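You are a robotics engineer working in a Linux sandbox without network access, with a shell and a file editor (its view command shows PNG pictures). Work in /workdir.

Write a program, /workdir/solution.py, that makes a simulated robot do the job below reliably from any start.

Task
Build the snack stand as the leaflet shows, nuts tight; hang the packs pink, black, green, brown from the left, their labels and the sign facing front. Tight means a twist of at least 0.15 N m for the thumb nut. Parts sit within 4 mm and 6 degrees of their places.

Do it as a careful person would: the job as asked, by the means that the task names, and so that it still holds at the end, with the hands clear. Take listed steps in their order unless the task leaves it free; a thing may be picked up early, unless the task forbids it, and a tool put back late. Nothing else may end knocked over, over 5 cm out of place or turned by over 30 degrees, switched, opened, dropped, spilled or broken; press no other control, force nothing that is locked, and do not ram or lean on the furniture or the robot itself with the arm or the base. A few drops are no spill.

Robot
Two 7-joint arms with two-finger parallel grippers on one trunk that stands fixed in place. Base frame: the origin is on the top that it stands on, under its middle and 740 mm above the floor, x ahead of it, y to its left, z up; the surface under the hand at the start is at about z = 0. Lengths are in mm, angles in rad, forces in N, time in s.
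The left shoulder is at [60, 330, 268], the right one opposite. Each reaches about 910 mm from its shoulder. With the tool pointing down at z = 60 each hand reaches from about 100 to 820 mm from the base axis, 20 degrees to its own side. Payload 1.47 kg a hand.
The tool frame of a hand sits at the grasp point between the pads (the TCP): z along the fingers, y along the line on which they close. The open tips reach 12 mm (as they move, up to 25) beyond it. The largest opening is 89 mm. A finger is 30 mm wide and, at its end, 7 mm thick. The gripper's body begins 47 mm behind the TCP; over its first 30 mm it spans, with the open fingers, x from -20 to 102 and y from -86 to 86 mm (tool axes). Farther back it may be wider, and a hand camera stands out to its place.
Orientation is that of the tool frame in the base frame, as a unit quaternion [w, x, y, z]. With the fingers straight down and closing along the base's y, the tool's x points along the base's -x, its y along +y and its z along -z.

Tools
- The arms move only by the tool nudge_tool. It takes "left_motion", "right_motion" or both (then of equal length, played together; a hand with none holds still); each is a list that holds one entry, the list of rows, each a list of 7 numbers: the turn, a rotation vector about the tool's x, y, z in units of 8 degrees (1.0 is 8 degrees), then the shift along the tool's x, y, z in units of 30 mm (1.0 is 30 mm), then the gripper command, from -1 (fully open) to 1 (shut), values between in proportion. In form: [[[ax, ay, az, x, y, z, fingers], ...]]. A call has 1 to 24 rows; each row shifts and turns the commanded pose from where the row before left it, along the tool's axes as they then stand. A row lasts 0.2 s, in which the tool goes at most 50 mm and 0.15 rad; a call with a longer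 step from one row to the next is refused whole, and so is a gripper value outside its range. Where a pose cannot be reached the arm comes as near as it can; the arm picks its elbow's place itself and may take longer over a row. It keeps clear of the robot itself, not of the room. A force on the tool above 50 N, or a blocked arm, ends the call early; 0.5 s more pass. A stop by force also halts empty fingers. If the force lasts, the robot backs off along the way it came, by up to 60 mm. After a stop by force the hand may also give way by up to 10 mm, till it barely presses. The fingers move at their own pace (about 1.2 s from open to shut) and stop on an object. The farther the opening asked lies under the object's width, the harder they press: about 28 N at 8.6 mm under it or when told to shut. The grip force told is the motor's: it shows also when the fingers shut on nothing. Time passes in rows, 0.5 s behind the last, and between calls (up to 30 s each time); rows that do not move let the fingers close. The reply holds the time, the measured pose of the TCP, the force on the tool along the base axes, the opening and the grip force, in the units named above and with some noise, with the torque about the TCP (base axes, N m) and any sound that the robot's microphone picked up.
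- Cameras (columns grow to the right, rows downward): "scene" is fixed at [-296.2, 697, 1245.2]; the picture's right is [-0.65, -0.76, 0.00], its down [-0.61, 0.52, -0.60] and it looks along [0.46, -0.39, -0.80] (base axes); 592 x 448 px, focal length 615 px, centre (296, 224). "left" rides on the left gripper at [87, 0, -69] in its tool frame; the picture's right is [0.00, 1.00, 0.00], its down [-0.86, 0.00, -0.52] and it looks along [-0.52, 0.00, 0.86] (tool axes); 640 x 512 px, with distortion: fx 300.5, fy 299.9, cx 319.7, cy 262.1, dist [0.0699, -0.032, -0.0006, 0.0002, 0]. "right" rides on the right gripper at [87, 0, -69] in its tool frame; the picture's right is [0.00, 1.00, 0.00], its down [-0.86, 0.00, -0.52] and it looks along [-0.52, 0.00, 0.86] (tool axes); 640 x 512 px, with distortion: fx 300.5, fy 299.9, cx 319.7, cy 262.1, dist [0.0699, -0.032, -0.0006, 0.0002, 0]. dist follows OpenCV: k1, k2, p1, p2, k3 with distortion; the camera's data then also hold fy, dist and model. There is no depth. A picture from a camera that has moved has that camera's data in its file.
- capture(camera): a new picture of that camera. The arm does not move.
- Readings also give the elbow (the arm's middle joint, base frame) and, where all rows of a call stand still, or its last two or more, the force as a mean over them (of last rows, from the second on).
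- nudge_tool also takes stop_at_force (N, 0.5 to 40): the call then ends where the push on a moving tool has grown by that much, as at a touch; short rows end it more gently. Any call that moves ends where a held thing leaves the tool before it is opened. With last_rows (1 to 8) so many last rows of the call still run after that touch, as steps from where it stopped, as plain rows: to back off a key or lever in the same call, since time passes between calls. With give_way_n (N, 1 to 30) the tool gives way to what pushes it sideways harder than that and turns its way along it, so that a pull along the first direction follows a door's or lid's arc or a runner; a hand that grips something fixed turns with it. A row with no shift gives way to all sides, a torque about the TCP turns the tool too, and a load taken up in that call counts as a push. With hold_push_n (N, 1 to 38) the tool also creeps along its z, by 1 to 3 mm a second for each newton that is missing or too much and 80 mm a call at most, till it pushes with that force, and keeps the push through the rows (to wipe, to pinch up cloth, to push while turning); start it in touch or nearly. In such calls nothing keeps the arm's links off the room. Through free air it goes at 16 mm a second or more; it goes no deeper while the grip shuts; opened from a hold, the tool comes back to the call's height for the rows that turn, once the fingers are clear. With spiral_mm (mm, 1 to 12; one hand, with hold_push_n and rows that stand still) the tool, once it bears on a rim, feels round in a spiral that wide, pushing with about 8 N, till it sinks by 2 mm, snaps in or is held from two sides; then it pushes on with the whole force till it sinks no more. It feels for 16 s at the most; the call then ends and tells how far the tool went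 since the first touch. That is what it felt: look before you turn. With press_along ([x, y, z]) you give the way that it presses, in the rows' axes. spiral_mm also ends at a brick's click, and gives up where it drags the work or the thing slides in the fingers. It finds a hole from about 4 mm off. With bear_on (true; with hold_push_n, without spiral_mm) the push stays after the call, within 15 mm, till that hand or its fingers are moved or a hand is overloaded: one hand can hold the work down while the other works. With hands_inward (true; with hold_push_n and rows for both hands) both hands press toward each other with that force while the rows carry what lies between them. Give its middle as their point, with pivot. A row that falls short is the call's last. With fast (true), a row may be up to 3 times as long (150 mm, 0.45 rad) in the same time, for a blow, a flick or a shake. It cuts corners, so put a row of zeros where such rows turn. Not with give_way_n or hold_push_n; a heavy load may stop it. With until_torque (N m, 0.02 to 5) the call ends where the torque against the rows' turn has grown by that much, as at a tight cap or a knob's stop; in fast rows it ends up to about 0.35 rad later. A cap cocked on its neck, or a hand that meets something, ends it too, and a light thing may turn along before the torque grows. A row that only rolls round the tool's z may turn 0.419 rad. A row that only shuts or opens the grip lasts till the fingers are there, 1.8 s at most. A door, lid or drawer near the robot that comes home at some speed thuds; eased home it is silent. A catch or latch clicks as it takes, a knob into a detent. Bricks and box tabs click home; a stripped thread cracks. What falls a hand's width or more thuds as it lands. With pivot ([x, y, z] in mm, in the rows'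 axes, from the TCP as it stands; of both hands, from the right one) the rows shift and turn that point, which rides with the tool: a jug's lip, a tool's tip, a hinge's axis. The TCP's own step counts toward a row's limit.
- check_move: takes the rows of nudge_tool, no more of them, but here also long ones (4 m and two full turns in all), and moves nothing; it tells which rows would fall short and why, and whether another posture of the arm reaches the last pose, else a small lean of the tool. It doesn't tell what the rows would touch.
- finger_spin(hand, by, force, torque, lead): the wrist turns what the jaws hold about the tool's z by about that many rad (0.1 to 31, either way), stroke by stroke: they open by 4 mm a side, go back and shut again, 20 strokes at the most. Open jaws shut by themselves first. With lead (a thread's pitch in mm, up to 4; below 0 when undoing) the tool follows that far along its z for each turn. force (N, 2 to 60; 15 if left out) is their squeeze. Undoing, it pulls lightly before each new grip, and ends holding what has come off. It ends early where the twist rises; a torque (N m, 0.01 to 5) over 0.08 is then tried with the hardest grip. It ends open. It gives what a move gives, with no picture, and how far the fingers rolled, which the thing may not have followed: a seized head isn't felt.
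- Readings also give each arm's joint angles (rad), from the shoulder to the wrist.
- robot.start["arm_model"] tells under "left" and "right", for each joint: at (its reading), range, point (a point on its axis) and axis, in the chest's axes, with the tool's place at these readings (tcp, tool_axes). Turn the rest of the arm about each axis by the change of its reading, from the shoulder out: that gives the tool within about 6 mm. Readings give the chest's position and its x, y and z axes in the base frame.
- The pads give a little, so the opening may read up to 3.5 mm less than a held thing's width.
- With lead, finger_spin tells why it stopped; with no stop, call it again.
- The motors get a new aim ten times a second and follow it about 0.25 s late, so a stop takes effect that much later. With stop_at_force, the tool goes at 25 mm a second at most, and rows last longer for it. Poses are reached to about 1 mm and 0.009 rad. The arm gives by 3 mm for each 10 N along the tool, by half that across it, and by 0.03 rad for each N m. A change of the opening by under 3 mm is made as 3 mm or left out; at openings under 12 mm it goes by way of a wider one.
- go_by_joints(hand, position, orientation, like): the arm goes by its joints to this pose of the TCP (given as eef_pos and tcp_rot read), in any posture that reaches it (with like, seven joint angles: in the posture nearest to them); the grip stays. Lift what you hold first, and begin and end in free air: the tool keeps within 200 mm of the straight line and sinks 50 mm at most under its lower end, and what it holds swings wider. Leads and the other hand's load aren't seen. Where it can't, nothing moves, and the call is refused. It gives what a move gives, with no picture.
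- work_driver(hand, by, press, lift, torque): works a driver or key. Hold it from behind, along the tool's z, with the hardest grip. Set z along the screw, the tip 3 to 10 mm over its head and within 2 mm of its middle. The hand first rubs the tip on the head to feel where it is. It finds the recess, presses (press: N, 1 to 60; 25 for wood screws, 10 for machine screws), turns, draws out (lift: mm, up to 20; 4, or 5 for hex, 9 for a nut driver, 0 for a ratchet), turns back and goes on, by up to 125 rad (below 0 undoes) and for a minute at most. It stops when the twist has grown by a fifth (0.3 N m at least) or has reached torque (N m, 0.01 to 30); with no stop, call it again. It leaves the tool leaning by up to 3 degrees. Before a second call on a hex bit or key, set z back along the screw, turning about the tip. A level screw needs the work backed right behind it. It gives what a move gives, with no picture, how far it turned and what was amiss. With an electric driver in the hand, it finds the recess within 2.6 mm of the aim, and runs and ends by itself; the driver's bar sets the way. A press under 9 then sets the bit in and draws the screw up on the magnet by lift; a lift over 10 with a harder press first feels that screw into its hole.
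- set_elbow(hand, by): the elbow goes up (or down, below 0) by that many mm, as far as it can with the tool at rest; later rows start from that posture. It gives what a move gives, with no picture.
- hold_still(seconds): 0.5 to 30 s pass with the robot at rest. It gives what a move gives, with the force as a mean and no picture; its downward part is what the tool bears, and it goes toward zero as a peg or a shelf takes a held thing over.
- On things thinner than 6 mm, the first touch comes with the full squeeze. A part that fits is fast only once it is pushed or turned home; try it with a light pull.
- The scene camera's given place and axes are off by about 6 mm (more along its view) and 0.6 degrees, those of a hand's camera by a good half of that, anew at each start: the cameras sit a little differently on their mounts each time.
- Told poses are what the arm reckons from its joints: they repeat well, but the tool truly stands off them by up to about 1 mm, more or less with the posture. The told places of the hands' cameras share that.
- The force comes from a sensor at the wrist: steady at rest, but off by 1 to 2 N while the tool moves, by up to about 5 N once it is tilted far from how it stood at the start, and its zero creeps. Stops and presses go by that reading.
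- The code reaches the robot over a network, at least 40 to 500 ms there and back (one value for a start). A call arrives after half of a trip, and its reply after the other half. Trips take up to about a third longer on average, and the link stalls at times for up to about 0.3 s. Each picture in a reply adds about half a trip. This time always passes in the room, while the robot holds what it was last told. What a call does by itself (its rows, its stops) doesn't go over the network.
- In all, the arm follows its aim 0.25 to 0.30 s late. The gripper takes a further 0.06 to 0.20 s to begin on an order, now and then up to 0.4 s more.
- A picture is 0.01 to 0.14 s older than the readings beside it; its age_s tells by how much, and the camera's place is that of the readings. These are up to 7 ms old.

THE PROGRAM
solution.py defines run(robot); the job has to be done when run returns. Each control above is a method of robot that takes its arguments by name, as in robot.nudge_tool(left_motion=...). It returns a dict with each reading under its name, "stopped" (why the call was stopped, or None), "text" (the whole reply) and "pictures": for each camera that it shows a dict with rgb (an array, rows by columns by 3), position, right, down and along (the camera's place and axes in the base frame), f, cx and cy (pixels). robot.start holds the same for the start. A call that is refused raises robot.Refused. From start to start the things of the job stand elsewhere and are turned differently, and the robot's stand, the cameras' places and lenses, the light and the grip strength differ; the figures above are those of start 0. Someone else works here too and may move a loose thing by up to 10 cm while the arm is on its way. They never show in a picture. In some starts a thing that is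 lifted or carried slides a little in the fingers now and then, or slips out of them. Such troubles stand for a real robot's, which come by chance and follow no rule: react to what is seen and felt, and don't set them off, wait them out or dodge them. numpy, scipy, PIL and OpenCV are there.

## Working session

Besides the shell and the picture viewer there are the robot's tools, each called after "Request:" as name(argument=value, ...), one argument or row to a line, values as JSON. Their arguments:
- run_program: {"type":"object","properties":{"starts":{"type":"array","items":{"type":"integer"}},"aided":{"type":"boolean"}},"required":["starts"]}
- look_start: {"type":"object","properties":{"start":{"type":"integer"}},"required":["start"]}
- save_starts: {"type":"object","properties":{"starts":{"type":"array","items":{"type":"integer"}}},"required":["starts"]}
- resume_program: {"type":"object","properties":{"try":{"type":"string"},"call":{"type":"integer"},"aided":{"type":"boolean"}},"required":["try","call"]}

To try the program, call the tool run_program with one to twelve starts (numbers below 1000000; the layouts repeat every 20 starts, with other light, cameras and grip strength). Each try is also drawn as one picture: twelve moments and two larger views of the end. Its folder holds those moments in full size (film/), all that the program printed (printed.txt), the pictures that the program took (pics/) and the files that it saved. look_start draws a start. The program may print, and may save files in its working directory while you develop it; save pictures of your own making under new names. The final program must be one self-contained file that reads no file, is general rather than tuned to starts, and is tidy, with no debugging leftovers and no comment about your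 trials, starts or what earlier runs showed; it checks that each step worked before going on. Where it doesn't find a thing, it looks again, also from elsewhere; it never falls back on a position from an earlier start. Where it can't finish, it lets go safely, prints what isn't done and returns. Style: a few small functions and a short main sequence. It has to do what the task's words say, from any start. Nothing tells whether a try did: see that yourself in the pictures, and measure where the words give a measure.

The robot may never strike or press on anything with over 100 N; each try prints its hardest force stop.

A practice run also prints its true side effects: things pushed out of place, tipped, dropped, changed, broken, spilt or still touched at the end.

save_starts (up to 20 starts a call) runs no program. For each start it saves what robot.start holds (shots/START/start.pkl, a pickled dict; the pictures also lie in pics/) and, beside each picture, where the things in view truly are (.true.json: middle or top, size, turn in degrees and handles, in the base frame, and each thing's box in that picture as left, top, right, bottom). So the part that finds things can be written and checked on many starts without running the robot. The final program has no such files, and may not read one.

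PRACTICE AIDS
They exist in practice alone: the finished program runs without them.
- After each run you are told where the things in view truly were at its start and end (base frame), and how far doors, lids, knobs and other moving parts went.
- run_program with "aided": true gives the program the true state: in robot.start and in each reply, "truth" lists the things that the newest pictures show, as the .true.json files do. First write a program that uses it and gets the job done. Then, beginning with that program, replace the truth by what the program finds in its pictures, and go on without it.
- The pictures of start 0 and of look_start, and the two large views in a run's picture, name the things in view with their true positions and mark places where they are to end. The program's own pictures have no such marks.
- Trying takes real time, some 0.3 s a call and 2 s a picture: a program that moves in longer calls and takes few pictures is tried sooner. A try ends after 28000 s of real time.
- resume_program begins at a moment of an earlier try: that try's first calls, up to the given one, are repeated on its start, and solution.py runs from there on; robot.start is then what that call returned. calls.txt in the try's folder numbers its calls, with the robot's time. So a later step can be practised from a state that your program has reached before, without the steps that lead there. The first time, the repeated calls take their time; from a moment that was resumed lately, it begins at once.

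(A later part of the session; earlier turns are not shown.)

```bash
cd /workdir && cat src/c_world.py src/g_find.py && cat dry.py dryall
```

```text
# ---------------------------------------------------------------- solids and clearance

class Solid:
    """A convex body: its corners, the planes of its faces and its edges."""

    def __init__(self, corners):
        self.corners = np.array(corners, float)
        hull = ConvexHull(self.corners)
        planes, face = np.unique(hull.equations.round(4), axis=0, return_inverse=True)
        pairs = [(i, j) for i, others in enumerate(hull.neighbors) for j in others if face[i] < face[j]]
        self.normals, self.offsets = planes[:, :3], planes[:, 3]
        self.edges = self.corners[[np.intersect1d(*hull.simplices[[i, j]]) for i, j in pairs]]
        self.edge_faces, self.middle = face[np.array(pairs)], self.corners.mean(0)
        self.radius = norm(self.corners - self.middle).max()

    def entry(self, eye, points):
        """How far along the way from the eye to each point the ray enters the body (1: at the point; inf: never)."""
        height, rate = self.normals @ eye + self.offsets, (points - eye) @ self.normals.T
        crossing = -height / np.where(np.abs(rate) < 1e-9, 1e-9, rate)
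        enter, leave = np.where(rate < 0, crossing, 0).max(1), np.where(rate >= 0, crossing, np.inf).min(1)
        return np.where(enter < leave, enter, np.inf)

    def outline(self, eye, spacing):
        """Points about so far apart on the body's outline as the eye sees it, and the outward direction at each."""
        front = (self.normals @ eye + self.offsets > 0)[self.edge_faces]
        edges = self.edges[front[:, 0] != front[:, 1]]
        way = edges[:, 1] - edges[:, 0]
        ends = np.r_[0, np.cumsum(norm(np.cross(way, unit(edges.mean(1) - eye))))]
        count = max(10, int(ends[-1] / spacing))
        index, part = np.divmod(np.interp((np.arange(count) + 0.5) * ends[-1] / count, ends, np.arange(len(ends))), 1)
        index = index.astype(int)
        points = edges[index, 0] + way[index] * part[:, None]
        outward = unit(np.cross(way[index], points - eye))
        return points, outward * np.sign(((points - self.middle) * outward).sum(1, keepdims=True))


def box(x0, x1, y0, y1, z0, z1):
    return Solid(list(itertools.product((x0, x1), (y0, y1), (z0, z1))))


def rod(start, end, radius, sides=20):
    axis = unit(np.subtract(end, start))
    across = unit(np.cross(axis, X if abs(axis[0]) < 0.7 else Y))
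    angles = np.linspace(0, 2 * np.pi, sides, endpoint=False)[:, None]
    ring = radius * (np.cos(angles) * across + np.sin(angles) * np.cross(axis, across))
    return Solid(np.vstack([ring + start, ring + end]))


def lid(solid):
    """The top of a box."""
    low, high = solid.corners.min(0), solid.corners.max(0)
    return box(low[0], high[0], low[1], high[1], high[2], high[2] + 0.1)


def disc(x, y, z, radius):
    return rod((x, y, z - 0.1), (x, y, z), radius)


def joined(*solids):
    return Solid(np.vstack([solid.corners for solid in solids]))


def mirrored(*solids, flip=(1, -1, 1)):
    return [*solids] + [Solid(solid.corners * flip) for solid in solids]


def finger_solids(opening):
    """The fingers, their links and the gripper's body, in the tool frame."""
    gap, tip = opening / 2, tip_reach(opening)
    root = box(-15, 15, gap + 3, gap + 20, tip - 52, tip - 39)
    return [box(-38, 38, -60, 60, -150, -66)] + mirrored(
        box(-16, 16, gap, gap + 7, tip - 39, tip), box(-11, 11, gap + 7, gap + 13.5, tip - 50, tip - 13),
        joined(root, box(-15, 15, gap + 12, gap + 34, tip - 69, tip - 55)), joined(root, box(-15, 15, 12, 44, -90, -70)))


def hand_balls(opening):
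    """The gripper and its camera as balls (x, y, z, radius) in the tool frame."""
    gap, tip = opening / 2, tip_reach(opening)
    swing = np.arcsin((gap - 8.9) / 55)
    side = [(x, gap + y, tip - z, 1.0) for x in (-15, -7.5, 0, 7.5, 15) for y in (1, 6) for z in (1, 7, 14, 24, 37)]
    side += [(x, gap + 9.5, tip - z, 4.0) for x in (-7, 7) for z in (16, 26, 36)]
    side += [(x, gap + y, tip - z, 9.0) for x in (-8, 8) for y, z in ((12, 46), (19, 54), (26, 62))]
    side += [(0, 35 + length * np.sin(swing + lead), length * np.cos(swing + lead) - 92, 7.0)
             for length, lead in ((51, 0.2), (51, 0.42), (39, 0.42))]
    side += [(x, y, -59, 13.0) for x in (-9, 21) for y in (14, 40)]
    side += [(5, 25, -85, 30.0), (2, 18, -120, 38.0), (93, 4, -80, 21.0), (-44, 10, -92, 17.0), (-44, 10, -110, 17.0)]
    middle = [(0, 0, -150, 46.0), (68, 0, -100, 12.0), (50, 0, -115, 12.0)]
    return np.array(side + [(x, -y, z, r) for x, y, z, r in side] + middle)


def placed(pose, balls):
    return np.c_[apply(pose, balls[:, :3]), balls[:, 3]]


def solids_of(shape):
    return [solid for _, solids in shape for solid in solids]


class Thing:
    """Something in the room: its shape (paints with their solids) and where it rests, or else how hands hold it."""

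    def __init__(self, name, shape, pose=None):
        self.name, self.shape, self.rest, self.grips, self.fitted = name, shape, pose, {}, False
        self.solids = solids_of(shape)
        self.bounds = np.array([(solid.corners.min(0), solid.corners.max(0)) for solid in self.solids])

    @property
    def pose(self):
        return next((arm.aim @ grip for arm, grip in self.grips.items()), self.rest)

    def balls(self):
        """Points (radius 0) spread through its solids' boxes."""
        return np.array([point for low, high in self.bounds for point in itertools.product(
            *(np.linspace(a, b, int((b - a) / 14) + 2) for a, b in zip(low, high)), [0.0])])

    def distance(self, points, reach=110.0):
        """How far the points lie from its solids' boxes, up to the reach."""
        local = (self.pose[:3, :3].T @ (points.reshape(-1, 3) - self.pose[:3, 3]).T).astype(np.float32)
        low, high = self.bounds.astype(np.float32).transpose(1, 2, 0)[..., None]
        near = ((local > low.min(1) - reach) & (local < high.max(1) + reach)).all(0)
        local, gaps = np.compress(near, local, 1)[:, None], np.full(len(near), reach)
        outside = np.maximum(low - local, local - high)
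        gaps[near] = (np.sqrt((np.maximum(outside, 0) ** 2).sum(0)) + np.minimum(outside.max(0), 0)).min(0)
        return gaps.reshape(points.shape[:-1])


def clearance(room, balls, ignore=()):
    """The gap between each ball and the nearest of the things that rest in the room."""
    return np.min([thing.distance(balls[..., :3]) for thing in room
                   if thing.rest is not None and not thing.grips and thing not in ignore], 0) - balls[..., 3]


def apart(sets, balls):
    """The least gap between each of some sets of balls and the other balls."""
    gaps = (cdist(sets[..., :3].reshape(-1, 3), balls[:, :3]) - balls[:, 3]).min(1)
    return (gaps.reshape(len(sets), -1) - sets[..., 3]).min(1)


# ---------------------------------------------------------------- arm kinematics

WRIST = 12


def stages(start, end, step, angle=7.0):
    """How many steps of at most so many mm and degrees lead from start to end."""
    change = untwist(inv(start) @ end)
    return int(max(1, np.ceil(norm(change[:3]) / step), np.ceil(norm(change[3:]) / angle)))


def between(start, end, count):
    """So many poses along the straight way from start (left out) to end."""
    spin, way = untwist(inv(start) @ end)[3:], end[:3, 3] - start[:3, 3]
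    return [frame(at=way * k / count) @ start @ twist(np.r_[0, 0, 0, spin * k / count]) for k in range(1, count + 1)]


class Chain:
    """The joints of one arm. All methods work on many postures at once."""

    def __init__(self, model, chest):
        self.zero, self.limits = np.array(model["at"]), np.array(model["range"])
        self.limits[3] += (0.8, -0.06)  # a stretched or a fully folded elbow would swing out sideways
        self.points, self.axes = apply(chest, model["point"]), unit(np.array(model["axis"]) @ chest[:3, :3].T)
        left, _, right = np.linalg.svd(np.array(model["tool_axes"]).T)
        self.tool = chest @ frame(left @ right, model["tcp"])
        self.column = np.array([(*self.points[0][:2], z, 84 if z < 100 else 77) for z in range(0, 271, 30)])

    def forward(self, joints):
        """The tool's poses and the joints' points and axes."""
        rot, at, points, axes = np.tile(np.eye(3), (len(joints), 1, 1)), np.zeros((len(joints), 3)), [], []
        for point, axis, angles in zip(self.points, self.axes, (joints - self.zero).T[..., None, None]):
            points.append(rot @ point + at)
            axes.append(rot @ axis)
            cross = np.cross(np.eye(3), axis)
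            rot = rot @ (np.eye(3) + np.sin(angles) * cross + (1 - np.cos(angles)) * (cross @ cross))
            at = points[-1] - rot @ point
        poses = np.tile(np.eye(4), (len(joints), 1, 1))
        poses[:, :3, :3], poses[:, :3, 3] = rot, at
        return poses @ self.tool, np.stack(points, 1), np.stack(axes, 1)

    def solve(self, pose, joints, steps=8, weights=np.ones(7)):
        """The postures nearest to these that reach the pose, and which of them got there."""
        joints = np.array(joints, float)
        for _ in range(steps):
            tools, points, axes = self.forward(joints)
            error = np.c_[(pose[:3, 3] - tools[:, :3, 3]) / 300,
                          Rotation.from_matrix(pose[:3, :3] @ tools[:, :3, :3].transpose(0, 2, 1)).as_rotvec()]
            if np.abs(error).max() < 2e-3:
                break
            slope = np.concatenate([np.cross(axes, tools[:, None, :3, 3] - points) / 300, axes], 2) * weights[:, None]
            change = (slope @ np.linalg.solve(slope.transpose(0, 2, 1) @ slope + 1e-3 * np.eye(6), error[..., None]))
            joints += change[..., 0] * weights / np.maximum(1, np.abs(change).max(1) / 0.5)
        return joints, np.abs(error).max(1) < 4e-3

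    def slack(self, joints):
        return np.minimum(joints - self.limits[:, 0], self.limits[:, 1] - joints).min(-1)

    def postures(self, pose):
        """Different postures for one pose, within the joints' ranges."""
        way = pose[:3, 3] - 150 * pose[:3, 2] - self.points[0]
        heading = np.arctan2(way[1], way[0]) * np.sign(self.axes[0, 2])
        seeds = [(heading + swing, -0.3, -swing, 2.1, wrist, 1.3, 0)
                 for swing in (0, -0.25, 0.25, -0.5, 0.5, -0.8, 0.8, -1.1, 1.1) for wrist in (0, -1.2, 1.2)]
        joints, reached = self.solve(pose, seeds, 30, np.array([0.15, 1, 1, 1, 1, 1, 1]))
        joints[:, ::2] = np.radians(wrap(np.degrees(joints[:, ::2])))
        joints = joints[reached & (self.slack(joints) > 0.03) & (np.abs(joints[:, 4]) < 2.2) & (joints[:, 5] > 0)]
        return joints[np.unique(np.round(joints / 0.15), axis=0, return_index=True)[1]]

    def balls(self, joints, hand):
        """Balls for the shoulder's housing (first), the links, the wrist (from WRIST on) and the hand."""
        tools, points, axes = self.forward(joints)
        shoulder, top, elbow, wrist, flange = (points[:, k] for k in (1, 2, 3, 4, 6))
        root = wrist + axes[:, 4] * ((elbow - wrist) * axes[:, 4]).sum(1, keepdims=True)
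        outward = np.sign(self.points[0, 1]) * axes
        links = [(shoulder - 75 * outward[:, 1], 58)]
        links += [(shoulder + (top - shoulder) * part, 58) for part in (0.35, 0.65, 0.9)]
        links += [(elbow, 68), (elbow + 65 * outward[:, 3], 56)]
        links += [((elbow + root) / 2 + (wrist - root) * 0.17 + 88 * outward[:, 3], 42)]
        links += [(root + (wrist - root) * part + aside * outward[:, joint], radius) for part, joint, aside, radius in (
            (0.32, 3, 72, 48), (0.31, 3, 0, 52), (0.55, 3, 0, 46), (0.76, 5, 35, 44), (0.97, 5, 52, 42))]
        links += [(wrist, 58), (flange - 80 * tools[:, :3, 2], 50), (flange - 30 * tools[:, :3, 2], 44)]
        arm = np.stack([np.c_[centre, np.full(len(joints), radius)] for centre, radius in links], 1)
        centres = np.einsum("nij,kj->nki", tools[:, :3, :3], hand[:, :3]) + tools[:, None, :3, 3]
        return np.concatenate([arm, np.dstack([centres, np.tile(hand[:, 3], (len(joints), 1))])], 1)


# ---------------------------------------------------------------- finding the parts

LEVEL = (15, 15, 0.03, 0.01, 0.01, 5)
AROUND = (-90, 90, 0, 180, -135, 135, -45, 45)
BOTH_WAYS = (np.eye(4), turn(Z, 180))
HOOK_LIES = [turn(Z, yaw) @ shift(z=height) @ lie @ shift(z=-15.3) for yaw in range(0, 360, 30) for lie, height in (
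    (np.eye(4), 15.3), (turn(X, 90), 8.3), (turn(X, -90), 8.3), (turn(Y, 90), 7.3), (turn(X, 180), 15.3))]
OVERVIEWS = {"left": (((320, 170), 20), ((330, 280), 130), ((330, 290), -90)),
             "right": (((330, -60), 0), ((330, -280), -90), ((350, -220), 180))}


class Part(Thing):
    """A thing to look for: at which heights and how long its paint shows, and the ways in which it may lie there."""

    def __init__(self, name, shape, heights=(), lengths=(0, 0), ways=(), slack=LEVEL, grasps=()):
        super().__init__(name, shape)
        self.heights, self.lengths, self.ways, self.slack = heights, lengths, ways, slack
        self.grasps, self.origin, self.goal, self.misses, self.score = grasps, None, None, [], 0.0
        corners = np.vstack([solid.corners for solid in shape[0][1]])
        self.core = (corners.min(0) + corners.max(0)) / 2

    @property
    def middle(self):
        return apply(self.pose, self.core)

    def spots(self, pictures, share=0.52):
        return blobs(pictures, self.shape[0][0], self.heights, self.lengths, share)

    def spot(self, pictures):
        """Takes its pose from the pictures, if they show it, and tells whether they do."""
        for share in (0.52, 0.3):
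            guesses = [spot @ way for spot in self.spots(pictures, share) for way in self.ways]
            pose, score = best_fit(self, guesses, pictures, self.slack)
            note(self.name, "spot", len(guesses), pose, score)
            if score > 0.55:
                rivals = [pose @ inv(self.ways[0]) @ way for way in self.ways[:2]]
                self.rest, _ = best_fit(self, rivals, pictures, self.slack)
                return True
        return False

    def check(self, pictures, slack, about=np.eye(4)):
        """Refines its pose from the pictures, which have to show it where it was."""
        pose, score = fit(self, self.rest, pictures, slack, about, (10, 6, 4, 2.5, 2))
        note(self.name, "check", pose, score, untwist(inv(self.rest) @ pose))
        if score < 0.42:
            raise Failed(f"the {self.name} is not where it was")
        self.rest = pose


def wall_foot(picture):
    """The y, on the safe side, at which the table's tint gives way to that of the wall on the right."""
    ys = np.arange(-500.0, -800, -3)
    pixels = picture.pixels([[(x, y, 0) for y in ys] for x in range(300, 660, 5)])
    red, _, blue = sample(picture.even + 0.01, pixels).T
    warmth, free = red / blue, sample(mask_of(picture, "white"), pixels).T[1]
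    votes = ((warmth[4:] - warmth[:-4] > 0.08) * free[4:] * free[:-4]).sum(1)
    return ys[2 + np.convolve(votes, np.ones(3), "same").argmax()] + 14 if votes.max() > 10 else -530.0


def look(arm, target, distance=230.0, lean=25.0, yaws=AROUND, count=2):
    """Pictures of the target from different sides; from farther off and lower down where the arm can't get so near."""
    taken = {}
    for (farther, lower_down), yaw in itertools.product(((0, 0), (60, 15)), yaws):
        if len(taken) < count and all(abs(wrap(yaw - other)) > 80 for other in taken) \
                and arm.travel(viewing(target, distance + farther, yaw, lean + lower_down)):
            taken[yaw] = arm.capture()
    return list(taken.values())


def park(*arms):
    """Takes arms out of the way. One that is hemmed in waits for the other."""
    def parked(arm):
        side = np.sign(arm.chain.points[0][1])
        pose = pointing((160, 330 * side, 600), -120 * side)
        return norm((arm.aim - pose)[:3, 3]) < 10 or arm.travel(pose)

    for arm in arms:
        if not (parked(arm) or arm.other.asked > 0 and parked(arm.other) and parked(arm)):
            raise Failed(f"the {arm.side} arm finds no free way back")


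def overview(arm, turned=0.0):
    """Pictures of the arm's half of the table. The first ones also tell how the camera sits on the hand."""
    arm.grip(89)
    pictures = [picture for (x, y), yaw in OVERVIEWS[arm.side] for picture in look(
        arm, (x, y, 0), 470, 0, yaw + turned + np.array([0, 30, -30, 60, -60]), 1)]
    if arm.mount is MOUNT and len(pictures) > 1:
        arm.grip(14)
        arm.mount = calibrate([pictures[-1], arm.capture()], pictures)
        arm.grip(89)
    park(arm)
    return pictures
# kinematic dry run with stubbed vision: ./py dry.py steps starts...   (steps like 0,1,2 or all)
import sys,devlib as D
from devlib import *
class Refused(Exception): pass
class Fake:
    Refused=Refused
    def __init__(s,job): s.job=job; s.r=job.left.reading; s.r['stopped']=None; s.worst=(99,''); s.n=0; s.slack=9
    def put(s,a,q):
        T=a.chain.forward(np.array(q)[None])[0][0]; x,y,z,w=Rotation.from_matrix(T[:3,:3]).as_quat(); h=a.side
        s.r.update({h+'_eef_pos':T[:3,3].tolist(),h+'_tcp_rot':[w,x,y,z],h+'_joint angles':list(q)}); return {}
    def go_by_joints(s,hand,position,orientation,like): s.n+=1; return s.put(getattr(s.job,hand),like)
    def nudge_tool(s,**k):
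        arms=[a for a in s.job.arms if a.side+'_motion' in k]; T={a:a.aim for a in arms}
        for i in range(len(k[arms[0].side+'_motion'][0])):
            for a in arms:
                r=k[a.side+'_motion'][0][i]; assert norm(r[3:6])*30<50 and norm(r[:3])*8<(24 if abs(r[2])>0.99*norm(r[:3]) else 8.6),r
                T[a]=T[a]@twist(np.r_[np.array(r[3:6])*30,np.array(r[:3])*8]); q,ok=a.chain.solve(T[a],a.joints[None]); s.put(a,q[0])
                s.slack=min(s.slack,a.chain.slack(q[0]) if ok[0] else -9)
                s.r[a.side+'_grip_width']=max((1-r[6])/2*89,s.W)
        for a in arms:
            b=a.chain.balls(a.joints[None],hand_balls(a.width))[0]; o=a.other.chain.balls(a.other.joints[None],hand_balls(a.other.width))[0]
            g=(cdist(b[:,:3],o[:,:3])-b[:,3:]-o[:,3]).min(); s.worst=min(s.worst,(round(g),'other arm'))
            for t in s.job.room:
                if t.rest is not None and not t.grips and t is not s.part and t.name!='clutter': s.worst=min(s.worst,(round(clearance([t],b).min()),t.name))
        return {}
Arm.capture=lambda s:None
Part.check=lambda *a,**k:None
Part.spot=lambda *a,**k:True
def round_up(job,pictures,near=None,reach=0):
    for kind in (job.nuts,job.hooks):
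        loose=[p for p in kind if not p.fitted]; R=[p.rest for p in loose if p.rest is not None]
        R.sort(key=lambda r:sum(norm(apply(r,kind[0].core)-l)<15 for l in job.letdowns))
        for p,r in zip(loose,R+[None]*4): p.rest=r; p.score=0 if r is None else 0.8 if near is not None and norm(p.middle-near)<75 else 0.5
D.round_up=round_up
_choose=D.choose
def choose(*a):
    r=_choose(*a); F.how+='' if r[1] else f's{r[2]}'; return r
D.choose=choose
D.fit=lambda thing,prior,*a,**k:(prior,1)
D.regard=lambda arm,part,pictures=None:[None]
D.feel_height=lambda *a:None
_take=D.take
def take(part,grasps,width,*a): F.W=width; F.g=[part.pose@g for g in grasps.values()][0]; _take(part,grasps,width,*a)
D.take=take
_lower=D.lower
def lower(part,goal,force):
    if 'pack' in part.name: return 7
    _lower(part,goal,0); return 0
D.lower=lower
_look=D.look
def look(*a,**k):
    r=_look(*a,**k); F.views.append(len(r)); return r
D.look=look
_run_down=D.run_down
def run_down(arm):
    start=arm.aim
    for a in (-23,23,0): arm.move(start@turn(Z,a))
    return 0.3
D.run_down=run_down
LAST=[]
_travel=Arm.travel
def travel(s,pose,then=(),**k): LAST[:]=[s,pose,then]; return _travel(s,pose,then,**k)
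Arm.travel=travel
def near(a,q):
    b=a.chain.balls(q[None],a.balls())[0]
    return [(t.name,round(clearance([t],b).min())) for t in a.room if t.rest is not None and not t.grips and clearance([t],b).min()<20]
def why(a,pose,then):
    q=a.chain.postures(pose); c=a.choices(pose,then)
    return f"\n    from {a.pose[:3,3].round()} {a.joints} gap {a.gaps(a.joints[None]).round()} {near(a,a.joints)} raised {len(a.raised(a.joints))}\n    to {pose[:3,3].round()} z{pose[:3,2]} postures {len(q)} plain {len(a.choices(pose))} choices {len(c)} "+(f"{c[0]} {near(a,c[0])} raised {len(a.raised(c[0]))}" if len(c) else f"{a.gaps(q).round() if len(q) else ''}")
D.calibrate=lambda *a:MOUNT.copy()
want=range(16) if sys.argv[1]=='all' else eval('['+sys.argv[1]+']')
for st in map(int,sys.argv[2:]):
    job=layout(st,np.random.default_rng(1)); F=Fake(job); F.W=0; t0=time.time(); out=[]
    t=[t for t in truth(st) if 'notched' in t['name']][0]; job.rail.rest=tpose(t,14)@shift(-6)
    for p,S in zip(job.posts,POST_STANDS): p.rest=job.board.rest@S
    for p in job.nuts+job.hooks:
        if p.rest is not None: settle(job,p)
    for a in job.arms: a.robot=F; F.put(a,a.joints); a.aim=a.pose
    if -1 in want:
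        r=pickle.load(open(f'/workdir/shots/{st}/start.pkl','rb')); F.part=None; F.views=[]; wall=job.side_wall.rest; job.clutter.rest=shift(z=202)
        for a in job.arms: F.put(a,r[a.side+'_joint angles']); a.aim=a.pose
        g0=[round(a.gaps(a.joints[None])[0]) for a in job.arms]
        try: overview(job.left); overview(job.right); job.side_wall.rest=wall
        except Failed as e: print(st,e,F.views,why(*LAST)); continue
        look(job.right,np.mean([p.rest[:3,3] for p in job.packs if p.rest is not None],0)-6.5*Z,280,40,np.array([180,0,150,30,-150,-30])); q=job.right.joints; park(job.right)
        out.append(f'survey{F.views} {g0} {q.round(1)} n{F.n} wall{wall[1,3]:.0f}'); job.clutter.rest=shift(z=58)
    for k,(step,part,*args) in enumerate(D.steps(job)):
        F.part=part; F.worst=(99,''); F.slack=9; F.views=[]; F.how=''
        if k in want and part.rest is not None:
            try:
              try: step(job,part,*args)
              except Failed as e:
                if 'no room' not in str(e): raise
                F.how+='NOROOM'; round_up(job,None); step(job,part,*args)
              out.append(f"{k}:{F.how}L{np.degrees(np.arcsin(-F.g[1,2])):.0f} {F.worst[0]}{F.worst[1][:4]}"+(f" slack{F.slack:.2f}" if F.slack<0.1 else '')+(f" v{F.views}" if F.views and min(F.views)<(1 if k>10 else 2) else ''))
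            except Failed as e: out.append(f"{k}:FAILED {e} {why(*LAST)}"); break
        elif step.__name__!='tighten':
            part.fitted=True
            part.rest={'set_post':lambda:job.base.rest@args[0]@shift(z=-30),'set_rail':lambda:job.base.rest@shift(22.5,0,178),'set_nut':lambda:job.rail.rest@args[0]@shift(z=8),'set_hook':lambda:job.rail.rest@args[0],'set_pack':lambda:args[0].rest@shift(-25,0,2.7),'set_sign':lambda:job.rail.rest@SLOT}[step.__name__]()
    print(st,*out,f'{time.time()-t0:.0f}s',flush=True)
    if os.environ.get('WHY') and 'FAILED' in out[-1]:
        a,pose,then=LAST; goal=a.choices(pose,then)[0]; S,E=a.raised(a.joints),a.raised(goal)
        def tell(p,q):
            way=np.linspace(p,q,30); g=a.gaps(way); k=g.argmin(); return f"{a.is_clear(p,q,15,True)} min {g.min():.0f} at {k} {a.chain.forward(way[k][None])[0][0][:3,3].round()} {near(a,way[k])}"
        for q in S[1:]: print('  up',tell(S[0],q))
        for q in E[1:]: print('  down',tell(q,goal))
        for p in S[::2]:
            for q in E[::2]: print('  across',tell(p,q))
#!/bin/bash
cd /workdir; ./py dry.py $1 0 1 2 3 4 5 6 7 8 9 > tmp/dry_0.txt 2>&1 & ./py dry.py $1 10 11 12 13 14 15 16 17 18 19 > tmp/dry_1.txt 2>&1; wait; cat tmp/dry_0.txt tmp/dry_1.txt
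```

```bash
cd /workdir && cat src/i_job.py src/k_main.py
```

```text
# ---------------------------------------------------------------- the job

STANDING = (2.5, 1.5, 0.3, 0.05, 0.5, 0.4)
POST_GRASPS = [(abs(wrap(yaw)) / 200, 16.0, grasp_at((0, 0, 143), 16, yaw, pitch) @ shift(z=-back)) for yaw in range(0, 360, 30)
               for pitch, back in ((0, 0), (-15, 0), (15, 0), (-30, 0), (-45, 0), (-45, 5))]
NUT_GRASPS = pinches(6, (3.5, 5.5), 25.6, range(0, 360, 20), range(-36, 37, 12))
HOOK_GRASPS = (pinches(24, (7, 6.5), 16.6, (0, 180), range(-135, 136, 15))
               + pinches(23, (8, 7.5), 14.6, (90, -90), range(-135, 136, 15), [7.9]))
HOOK_WAYS = [shift(z=2 + 3 * (lie[2, 2] > 0.5)) @ lie for lie in HOOK_LIES]
NUT_WAYS = dither(shift(z=2), 7, 7, 9)
PACK_WAYS = [flat(136.5 * Z, yaw) for yaw in range(-45, 46, 15)]
PACK_GRASPS = [(0.5 + side / 2 + (7 - depth) / 2, 3.0,
                shift(0, 25 * side, -depth) @ turn(X, -lean * side) @ grasp_at((0, 0, 0), 3, yaw))
               for side in (1, -1) for lean in range(0, 41, 5) for yaw in (90, -90) for depth in (7, 3, -1)]


class Job:
    """The two arms and all that stands around them."""

    def __init__(self, robot):
        self.base = Part("base", BASE, [20], (380, 470), BOTH_WAYS)
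        self.board = Part("parts board", BOARD, [4], (240, 320), [way @ turn(Z, 90) @ shift(112) for way in BOTH_WAYS])
        self.rail = Part("rail", RAIL, [30], (360, 470), [shift(0, y, 14) @ way for y in (0, -20, 20) for way in BOTH_WAYS])
        self.sign = Part("sign", SIGN, [85], (250, 440), [shift(z=5)], (15, 15, 0.1, 0.01, 3, 5))
        self.leaflet = Part("leaflet", LEAFLET, [10], (400, 650), [shift(x, y, 6) @ turn(Y, 30) for x in (-95, -70)
                                                                   for y in (-60, -40, -20, 0)], (20, 20, 1, 1, 2, 3))
        self.posts = [Part("post", POST, grasps=POST_GRASPS) for _ in SOCKETS]
        self.nuts = [Part("thumb nut", NUT, [12], (16, 40), NUT_WAYS, (6, 6, 3, 8, 8, 1), NUT_GRASPS) for _ in HOLES]
        self.hooks = [Part("hook", HOOK, [10, 20, 30], (8, 38), HOOK_WAYS, (8, 8, 8, 15, 15, 15), HOOK_GRASPS)
                      for _ in NOTCHES]
        self.packs = [Part(paint + " pack", pack_shape(paint), [143], (55, 100), PACK_WAYS, (8, 8, 1, 1, 1, 8), PACK_GRASPS)
                      for paint in ("pink", "black", "green", "brown")]
        self.side_wall = Thing("side wall", [(None, [box(-500, 900, -400, 0, 0, 1200)])])
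        self.clutter = Thing("clutter", [(None, [box(130, 680, -700, 700, -300, 0)])], shift(z=202))
        self.walls = Thing("walls", WALLS, np.eye(4))
        self.room = [self.walls, self.side_wall, self.clutter, self.base, self.board, self.rail, self.sign,
                     self.leaflet, *self.posts, *self.nuts, *self.hooks, *self.packs]
        self.parts = [*self.posts, self.rail, *self.nuts, *self.hooks, *self.packs, self.sign]
        self.letdowns, self.surveys, self.troubles, reading = [], 0, (Failed, robot.Refused), dict(robot.start)
        self.left, self.right = self.arms = [Arm(robot, side, reading, self.room) for side in ("left", "right")]
        self.left.other, self.right.other = self.right, self.left
        self.side_wall.rest = shift(y=wall_foot(Picture(reading["pictures"]["right"], self.right.pose[:3, 3], 89, MOUNT)))


def lettering(sign, pictures):
    """How strongly print shows on the sign's front, in the picture that has the best view of it."""
    row, found = apply(sign.rest, [[(-2, y, z) for z in range(52, 75, 3)] for y in range(-90, 91)]), []
    for picture in pictures:
        pixels = picture.pixels(row)
        if apply(inv(sign.rest), picture.pose[:3, 3])[0] < -50 and sample(mask_of(picture, "orange"), pixels)[..., 1].all():
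            bright = sample(picture.even, pixels).mean((1, 2))
            found.append(np.std(bright[5:] - bright[:-5]) / bright.mean())
    return max(found, default=np.inf)


def search(parts, views):
    """Takes one set of pictures after the other till each of the parts has a place. Gives the last set."""
    for pictures in views:
        parts = [part for part in parts if not part.fitted and not part.spot(pictures) and part.rest is None]
        if not parts:
            return pictures
    raise Failed(f"the {parts[0].name} is not to be seen")


def table_views(job):
    for _ in range(4):
        job.surveys += 1
        yield overview(job.left, 25 * job.surveys - 25) + overview(job.right, 25 * job.surveys - 25)


def tray_views(job, pictures):
    """Close pictures of the packs, wherever the wide ones show their paints."""
    for turned in (0, 20, -20, 45):
        spots = [spot[:3, 3] for pack in job.packs if not pack.fitted for spot in pack.spots(pictures)
                 if spot[1, 3] < job.base.rest[1, 3] - 230]
        if spots:
            middle = np.mean(spots, 0) + 130 * Z
            yield look(job.right, middle, 280 + turned, 40, turned + np.array([180, 0, 150, 30, -150, -30]))
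        pictures = overview(job.right, turned + 15)
        yield pictures


def survey(job):
    """Finds the parts on the table. What is already built goes with the base."""
    before, sign, job.clutter.rest = job.base.rest, job.sign.rest, shift(z=202)
    pictures = search((job.base, job.board, job.rail, job.sign, job.leaflet), table_views(job))
    if lettering(job.sign, pictures) < 0.06 if sign is None else sign[:3, 0] @ job.sign.rest[:3, 0] < 0:
        job.sign.rest = job.sign.rest @ turn(Z, 180)
    if before is not None and norm((job.base.rest - before)[:3, 3]) > 5:
        for part in (part for part in job.parts if part.fitted):
            part.rest = job.base.rest @ inv(before) @ part.rest
    for post, stand in zip(job.posts, POST_STANDS):
        post.rest = post.rest if post.fitted else job.board.rest @ stand
    round_up(job, pictures)
    if not job.packs[-1].fitted:
        search(job.packs, tray_views(job, pictures[-3:]))
        park(job.right)
    job.clutter.rest = shift(z=58)


# ---------------------------------------------------------------- posts, rail and sign

def set_post(job, post, place):
    arm, socket = job.left, Part("socket", SOCKET)
    socket.rest = job.base.rest @ place
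    if not post.grips:
        post.check(look(arm, apply(post.rest, (0, 0, 170)), 200, 25, (-90, 0, 90)), (2, 2, 0.5, 1, 1, 0.1))
        goals = [flat(socket.rest[:3, 3] + 15 * Z, yaw) for yaw in sorted(range(-180, 180, 30), key=abs)]
        if not (plan := plan_grasp(arm, post, goals)):
            raise Failed("there is no room to grasp the post")
        grasp, width, post.goal = plan
        take(post, {arm: grasp}, width, 32, (1, 1, 0.3, 0.5, 0.5, 0.1))
        carry(post, shift(z=70) @ post.pose, 8)
    bring(post, [shift(z=30) @ post.goal @ turn(Z, yaw) for yaw in (0, -30, 30)], shift(z=-75))
    carry(post, shift(z=-30) @ post.pose, 5, stop_at_force=5)
    socket.check(regard(arm, post), (3, 3, 0.1, 0.1, 0.1, 0.1))
    goal = enter(post, dither(flat(socket.rest[:3, 3] - 7 * Z, yaw_of(post.pose)), 0.8, 0.8), 7)
    press_home(post, shift(z=-23) @ goal, 8)
    let_go(post, 30)
    verify(post, flat(socket.rest[:3, 3] - 30 * Z), [arm], (1, 1, 1, 0.5, 0.5, 0.1), (4, 4, 3, 3, 3, 9))


def lift_long(job, part, seat, height, width):
    """Takes the rail or the sign in both hands, the right way round, and holds it just behind and over its seat."""
    sides = np.sign(seat[1, 1]) * np.array([1, -1])
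    grasps = {arm: grasp_at((0, 95 * side, height), width, -90 * side) for arm, side in zip(job.arms, sides)}
    aside, slack = seat @ shift(32, 0, 34), (3, 3, 0.3, 0.03, 2, 1)
    if not part.grips:
        raised = shift(z=215 - part.rest[2, 3]) @ part.rest
        if part.rest[1, 1] * seat[1, 1] > 0:
            take(part, grasps, width, 14, slack, [inv(part.rest) @ pose for pose in (raised, aside)])
        else:
            take(part, {job.left: grasps[job.left]}, width, 14, slack, [inv(part.rest) @ raised])
        carry(part, shift(z=32) @ part.pose, 4)
        carry(part, shift(z=215 - part.pose[2, 3]) @ part.pose)
    if len(part.grips) == 1:
        free = next(arm for arm in job.arms if arm not in part.grips)
        park(free)
        meeting = shift(30, 0, 30) @ aside
        bring(part, [meeting], inv(meeting) @ seat)
        regard(free.other, part, [free.other.capture()] + look(free, part.middle, 300, 45, (0, 180, 30, -30, 150, -150), 1))
        park(free)
        carry(part, meeting)
        take(part, {free: grasps[free]}, width, 14, slack, [inv(meeting) @ seat])
    carry(part, shift(z=max(0, (aside - part.pose)[2, 3])) @ part.pose)
    carry(part, aside)


def bridge(job, part, seat, half, depth, marks, step):
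    """Lowers a long part by that depth into a seat at each of its ends, the left one first. Gives its pose there.

    For each hand, a mark is a part that shows where the seat is, the seat's point on it and how far that part may be off."""
    def spanning(left, right, at, side):
        along = unit(left - right) * facing
        back = unit(np.cross(along, Z))
        return frame(np.c_[back, along, np.cross(back, along)], at - side * facing * half * along)

    def near(point, x, y):
        return [pose[:3, 3] for pose in dither(frame(seat[:3, :3], point), x, y, 21)]

    facing, rims = np.sign(seat[1, 1]), []
    for arm, side, (mark, point, slack) in zip(job.arms, (1, -1), marks):
        mark.check(regard(arm, part), slack)
        rims.append(apply(mark.rest, point))
    for k, (arm, side) in enumerate(zip(job.arms, (1, -1))):
        end = (0, side * facing * half, 0)
        rims[k] = np.r_[(rims[k] + apply(actual(part), end) - apply(actual(part, arm), end))[:2], seat[2, 3] + depth]
    (left, right), inward = rims, 0 if step[1] else 3
    note("rims", left, right, norm(left - right))
    slanted = [spanning(left, right + 9 * Z, end - 7 * Z, 1) @ shift(y=-inward * facing) for end in near(left, *step)]
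    goal = enter(part, slanted, 7)
    left = apply(goal, (0, facing * half, -9))
    goal = enter(part, [spanning(left, end - 7 * Z, end - 7 * Z, -1) for end in near(right, step[0], 1.0)], 7)
    seat = flat(np.r_[goal[:2, 3], seat[2, 3]], yaw_of(goal))
    carry(part, shift(z=depth - 16) @ seat, 2, stop_at_force=8)
    press_home(part, seat, 8)
    return seat


def set_rail(job, rail):
    seat = job.base.rest @ shift(22.5, 0, 178)
    lift_long(job, rail, seat, 16.5, 5.8)
    posts = sorted(job.posts, key=lambda post: -post.rest[1, 3])
    marks = [(post, (0, 0, 193), (1.5, 1.5, 0.2, 0.7, 0.7, 0.1)) for post in posts]
    seat = bridge(job, rail, seat, 190, 21, marks, (1.2, 1.2))
    let_go(rail, 20)
    verify(rail, seat, job.arms, (2, 2, 2, 0.5, 2, 0.5), (4, 4, 3, 1, 6, 2))


def set_sign(job, sign):
    """Sets the sign in the clips, leaning on their backs. Once there it stays: the loose stand would come up with it."""
    seat = job.rail.rest @ SLOT
    if sign.grips or norm((sign.rest - seat)[:3, 3]) > 20:
        park(*(arm for arm in job.arms if not sign.grips))
        lift_long(job, sign, seat, 72, 4)
        ends = [apply(SLOT, (0, 161 * side * np.sign(seat[1, 1]), 22)) for side in (1, -1)]
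        seat = bridge(job, sign, seat, 161, 22, [(job.rail, end, STANDING) for end in ends], (0.6, 0))
        carry(sign, sign.pose @ turn(Y, 3), 2, stop_at_force=4)
        let_go(sign, 20)
    verify(sign, seat @ turn(Y, 1.5), job.arms, (0.2, 1, 0.2, 0.03, 2, 0.05), (4, 4, 3, 1, 6, 2))


# ---------------------------------------------------------------- the main sequence

def draw_back(arm):
    """Frees a hand that has no proper hold. What is still caught in its fingers is first lowered till it bears."""
    if arm.asked == 0:
        if arm.width > 1.5:
            arm.move(shift(z=min(0, 30 - arm.aim[2, 3])) @ arm.aim, 4, stop_at_force=3)
        arm.narrowest = -np.inf
        arm.grip(max(14, arm.width + SPARE))
    if arm.aim[2, 3] < 400:
        arm.move(shift(z=60) @ arm.aim, 5, stop_at_force=10)


def put_back(part):
    """Takes a held part back to where it came from."""
    if len(part.grips) > 1 and part.origin[:3, 0] @ part.pose[:3, 0] < 0:
        part.origin = part.origin @ turn(Z, 180)
    above = shift(z=60) @ part.origin
    if len(part.grips) > 1:
        carry(part, shift(z=max(0, (part.pose - above)[2, 3])) @ above)
    else:
        bring(part, [above], inv(above) @ part.origin)
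    for arm in part.grips:
        regard(arm, part)
    carry(part, above)
    with contextlib.suppress(Failed):
        enter(part, dither(part.origin, 1, 0, 7), 7)
    lower(part, part.origin, 3)
    let_go(part, max(14, max(arm.width for arm in part.grips) + SPARE))


def recover(job, part, keep):
    """After a mishap: backs the hands off and, unless the part stays in hand, looks where things are now."""
    for arm in job.arms:
        if arm not in part.grips:
            draw_back(arm)
    if part.grips:
        carry(part, shift(z=45) @ part.pose, 4, stop_at_force=12)
    if part.grips and not keep:
        put_back(part)
    if not part.grips:
        park(*job.arms)
        survey(job)


def persist(job, step, part, *arguments):
    """Does a step, and tries it again after a mishap."""
    for attempt in range(6):
        try:
            if attempt:
                recover(job, part, keep=attempt % 3 > 0)
            elif not job.surveys:
                survey(job)
            return step(job, part, *arguments)
        except job.troubles as trouble:
            print(f"{part.name}: {trouble}")
    raise Failed(f"the {part.name} could not be fitted")


def steps(job):
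    yield from ((set_post, post, socket) for post, socket in zip(job.posts, SOCKETS))
    yield set_rail, job.rail
    yield from ((set_nut, nut, hole) for nut, hole in zip(job.nuts, HOLES))
    yield from ((tighten, nut, hole) for nut, hole in zip(job.nuts, HOLES))
    yield from ((set_hook, hook, notch) for hook, notch in zip(job.hooks, NOTCHES))
    yield from ((set_pack, *trio) for trio in zip(job.packs, job.hooks, NOTCHES))
    yield set_sign, job.sign


def withdraw(job):
    """Sets down what a hand still holds, and takes the hands away."""
    for part in (part for part in job.parts if part.grips):
        with contextlib.suppress(*job.troubles):
            put_back(part)
    for arm in job.arms:
        with contextlib.suppress(*job.troubles):
            draw_back(arm)
            park(arm)


def run(robot):
    job = Job(robot)
    to_do = list(steps(job))
    try:
        while to_do:
            persist(job, *to_do[0])
            del to_do[0]
    except Exception as trouble:
        print(f"Stopped: {trouble}. Not done:", ", ".join(f"{step.__name__} ({part.name})" for step, part, *_ in to_do))
    withdraw(job)
```

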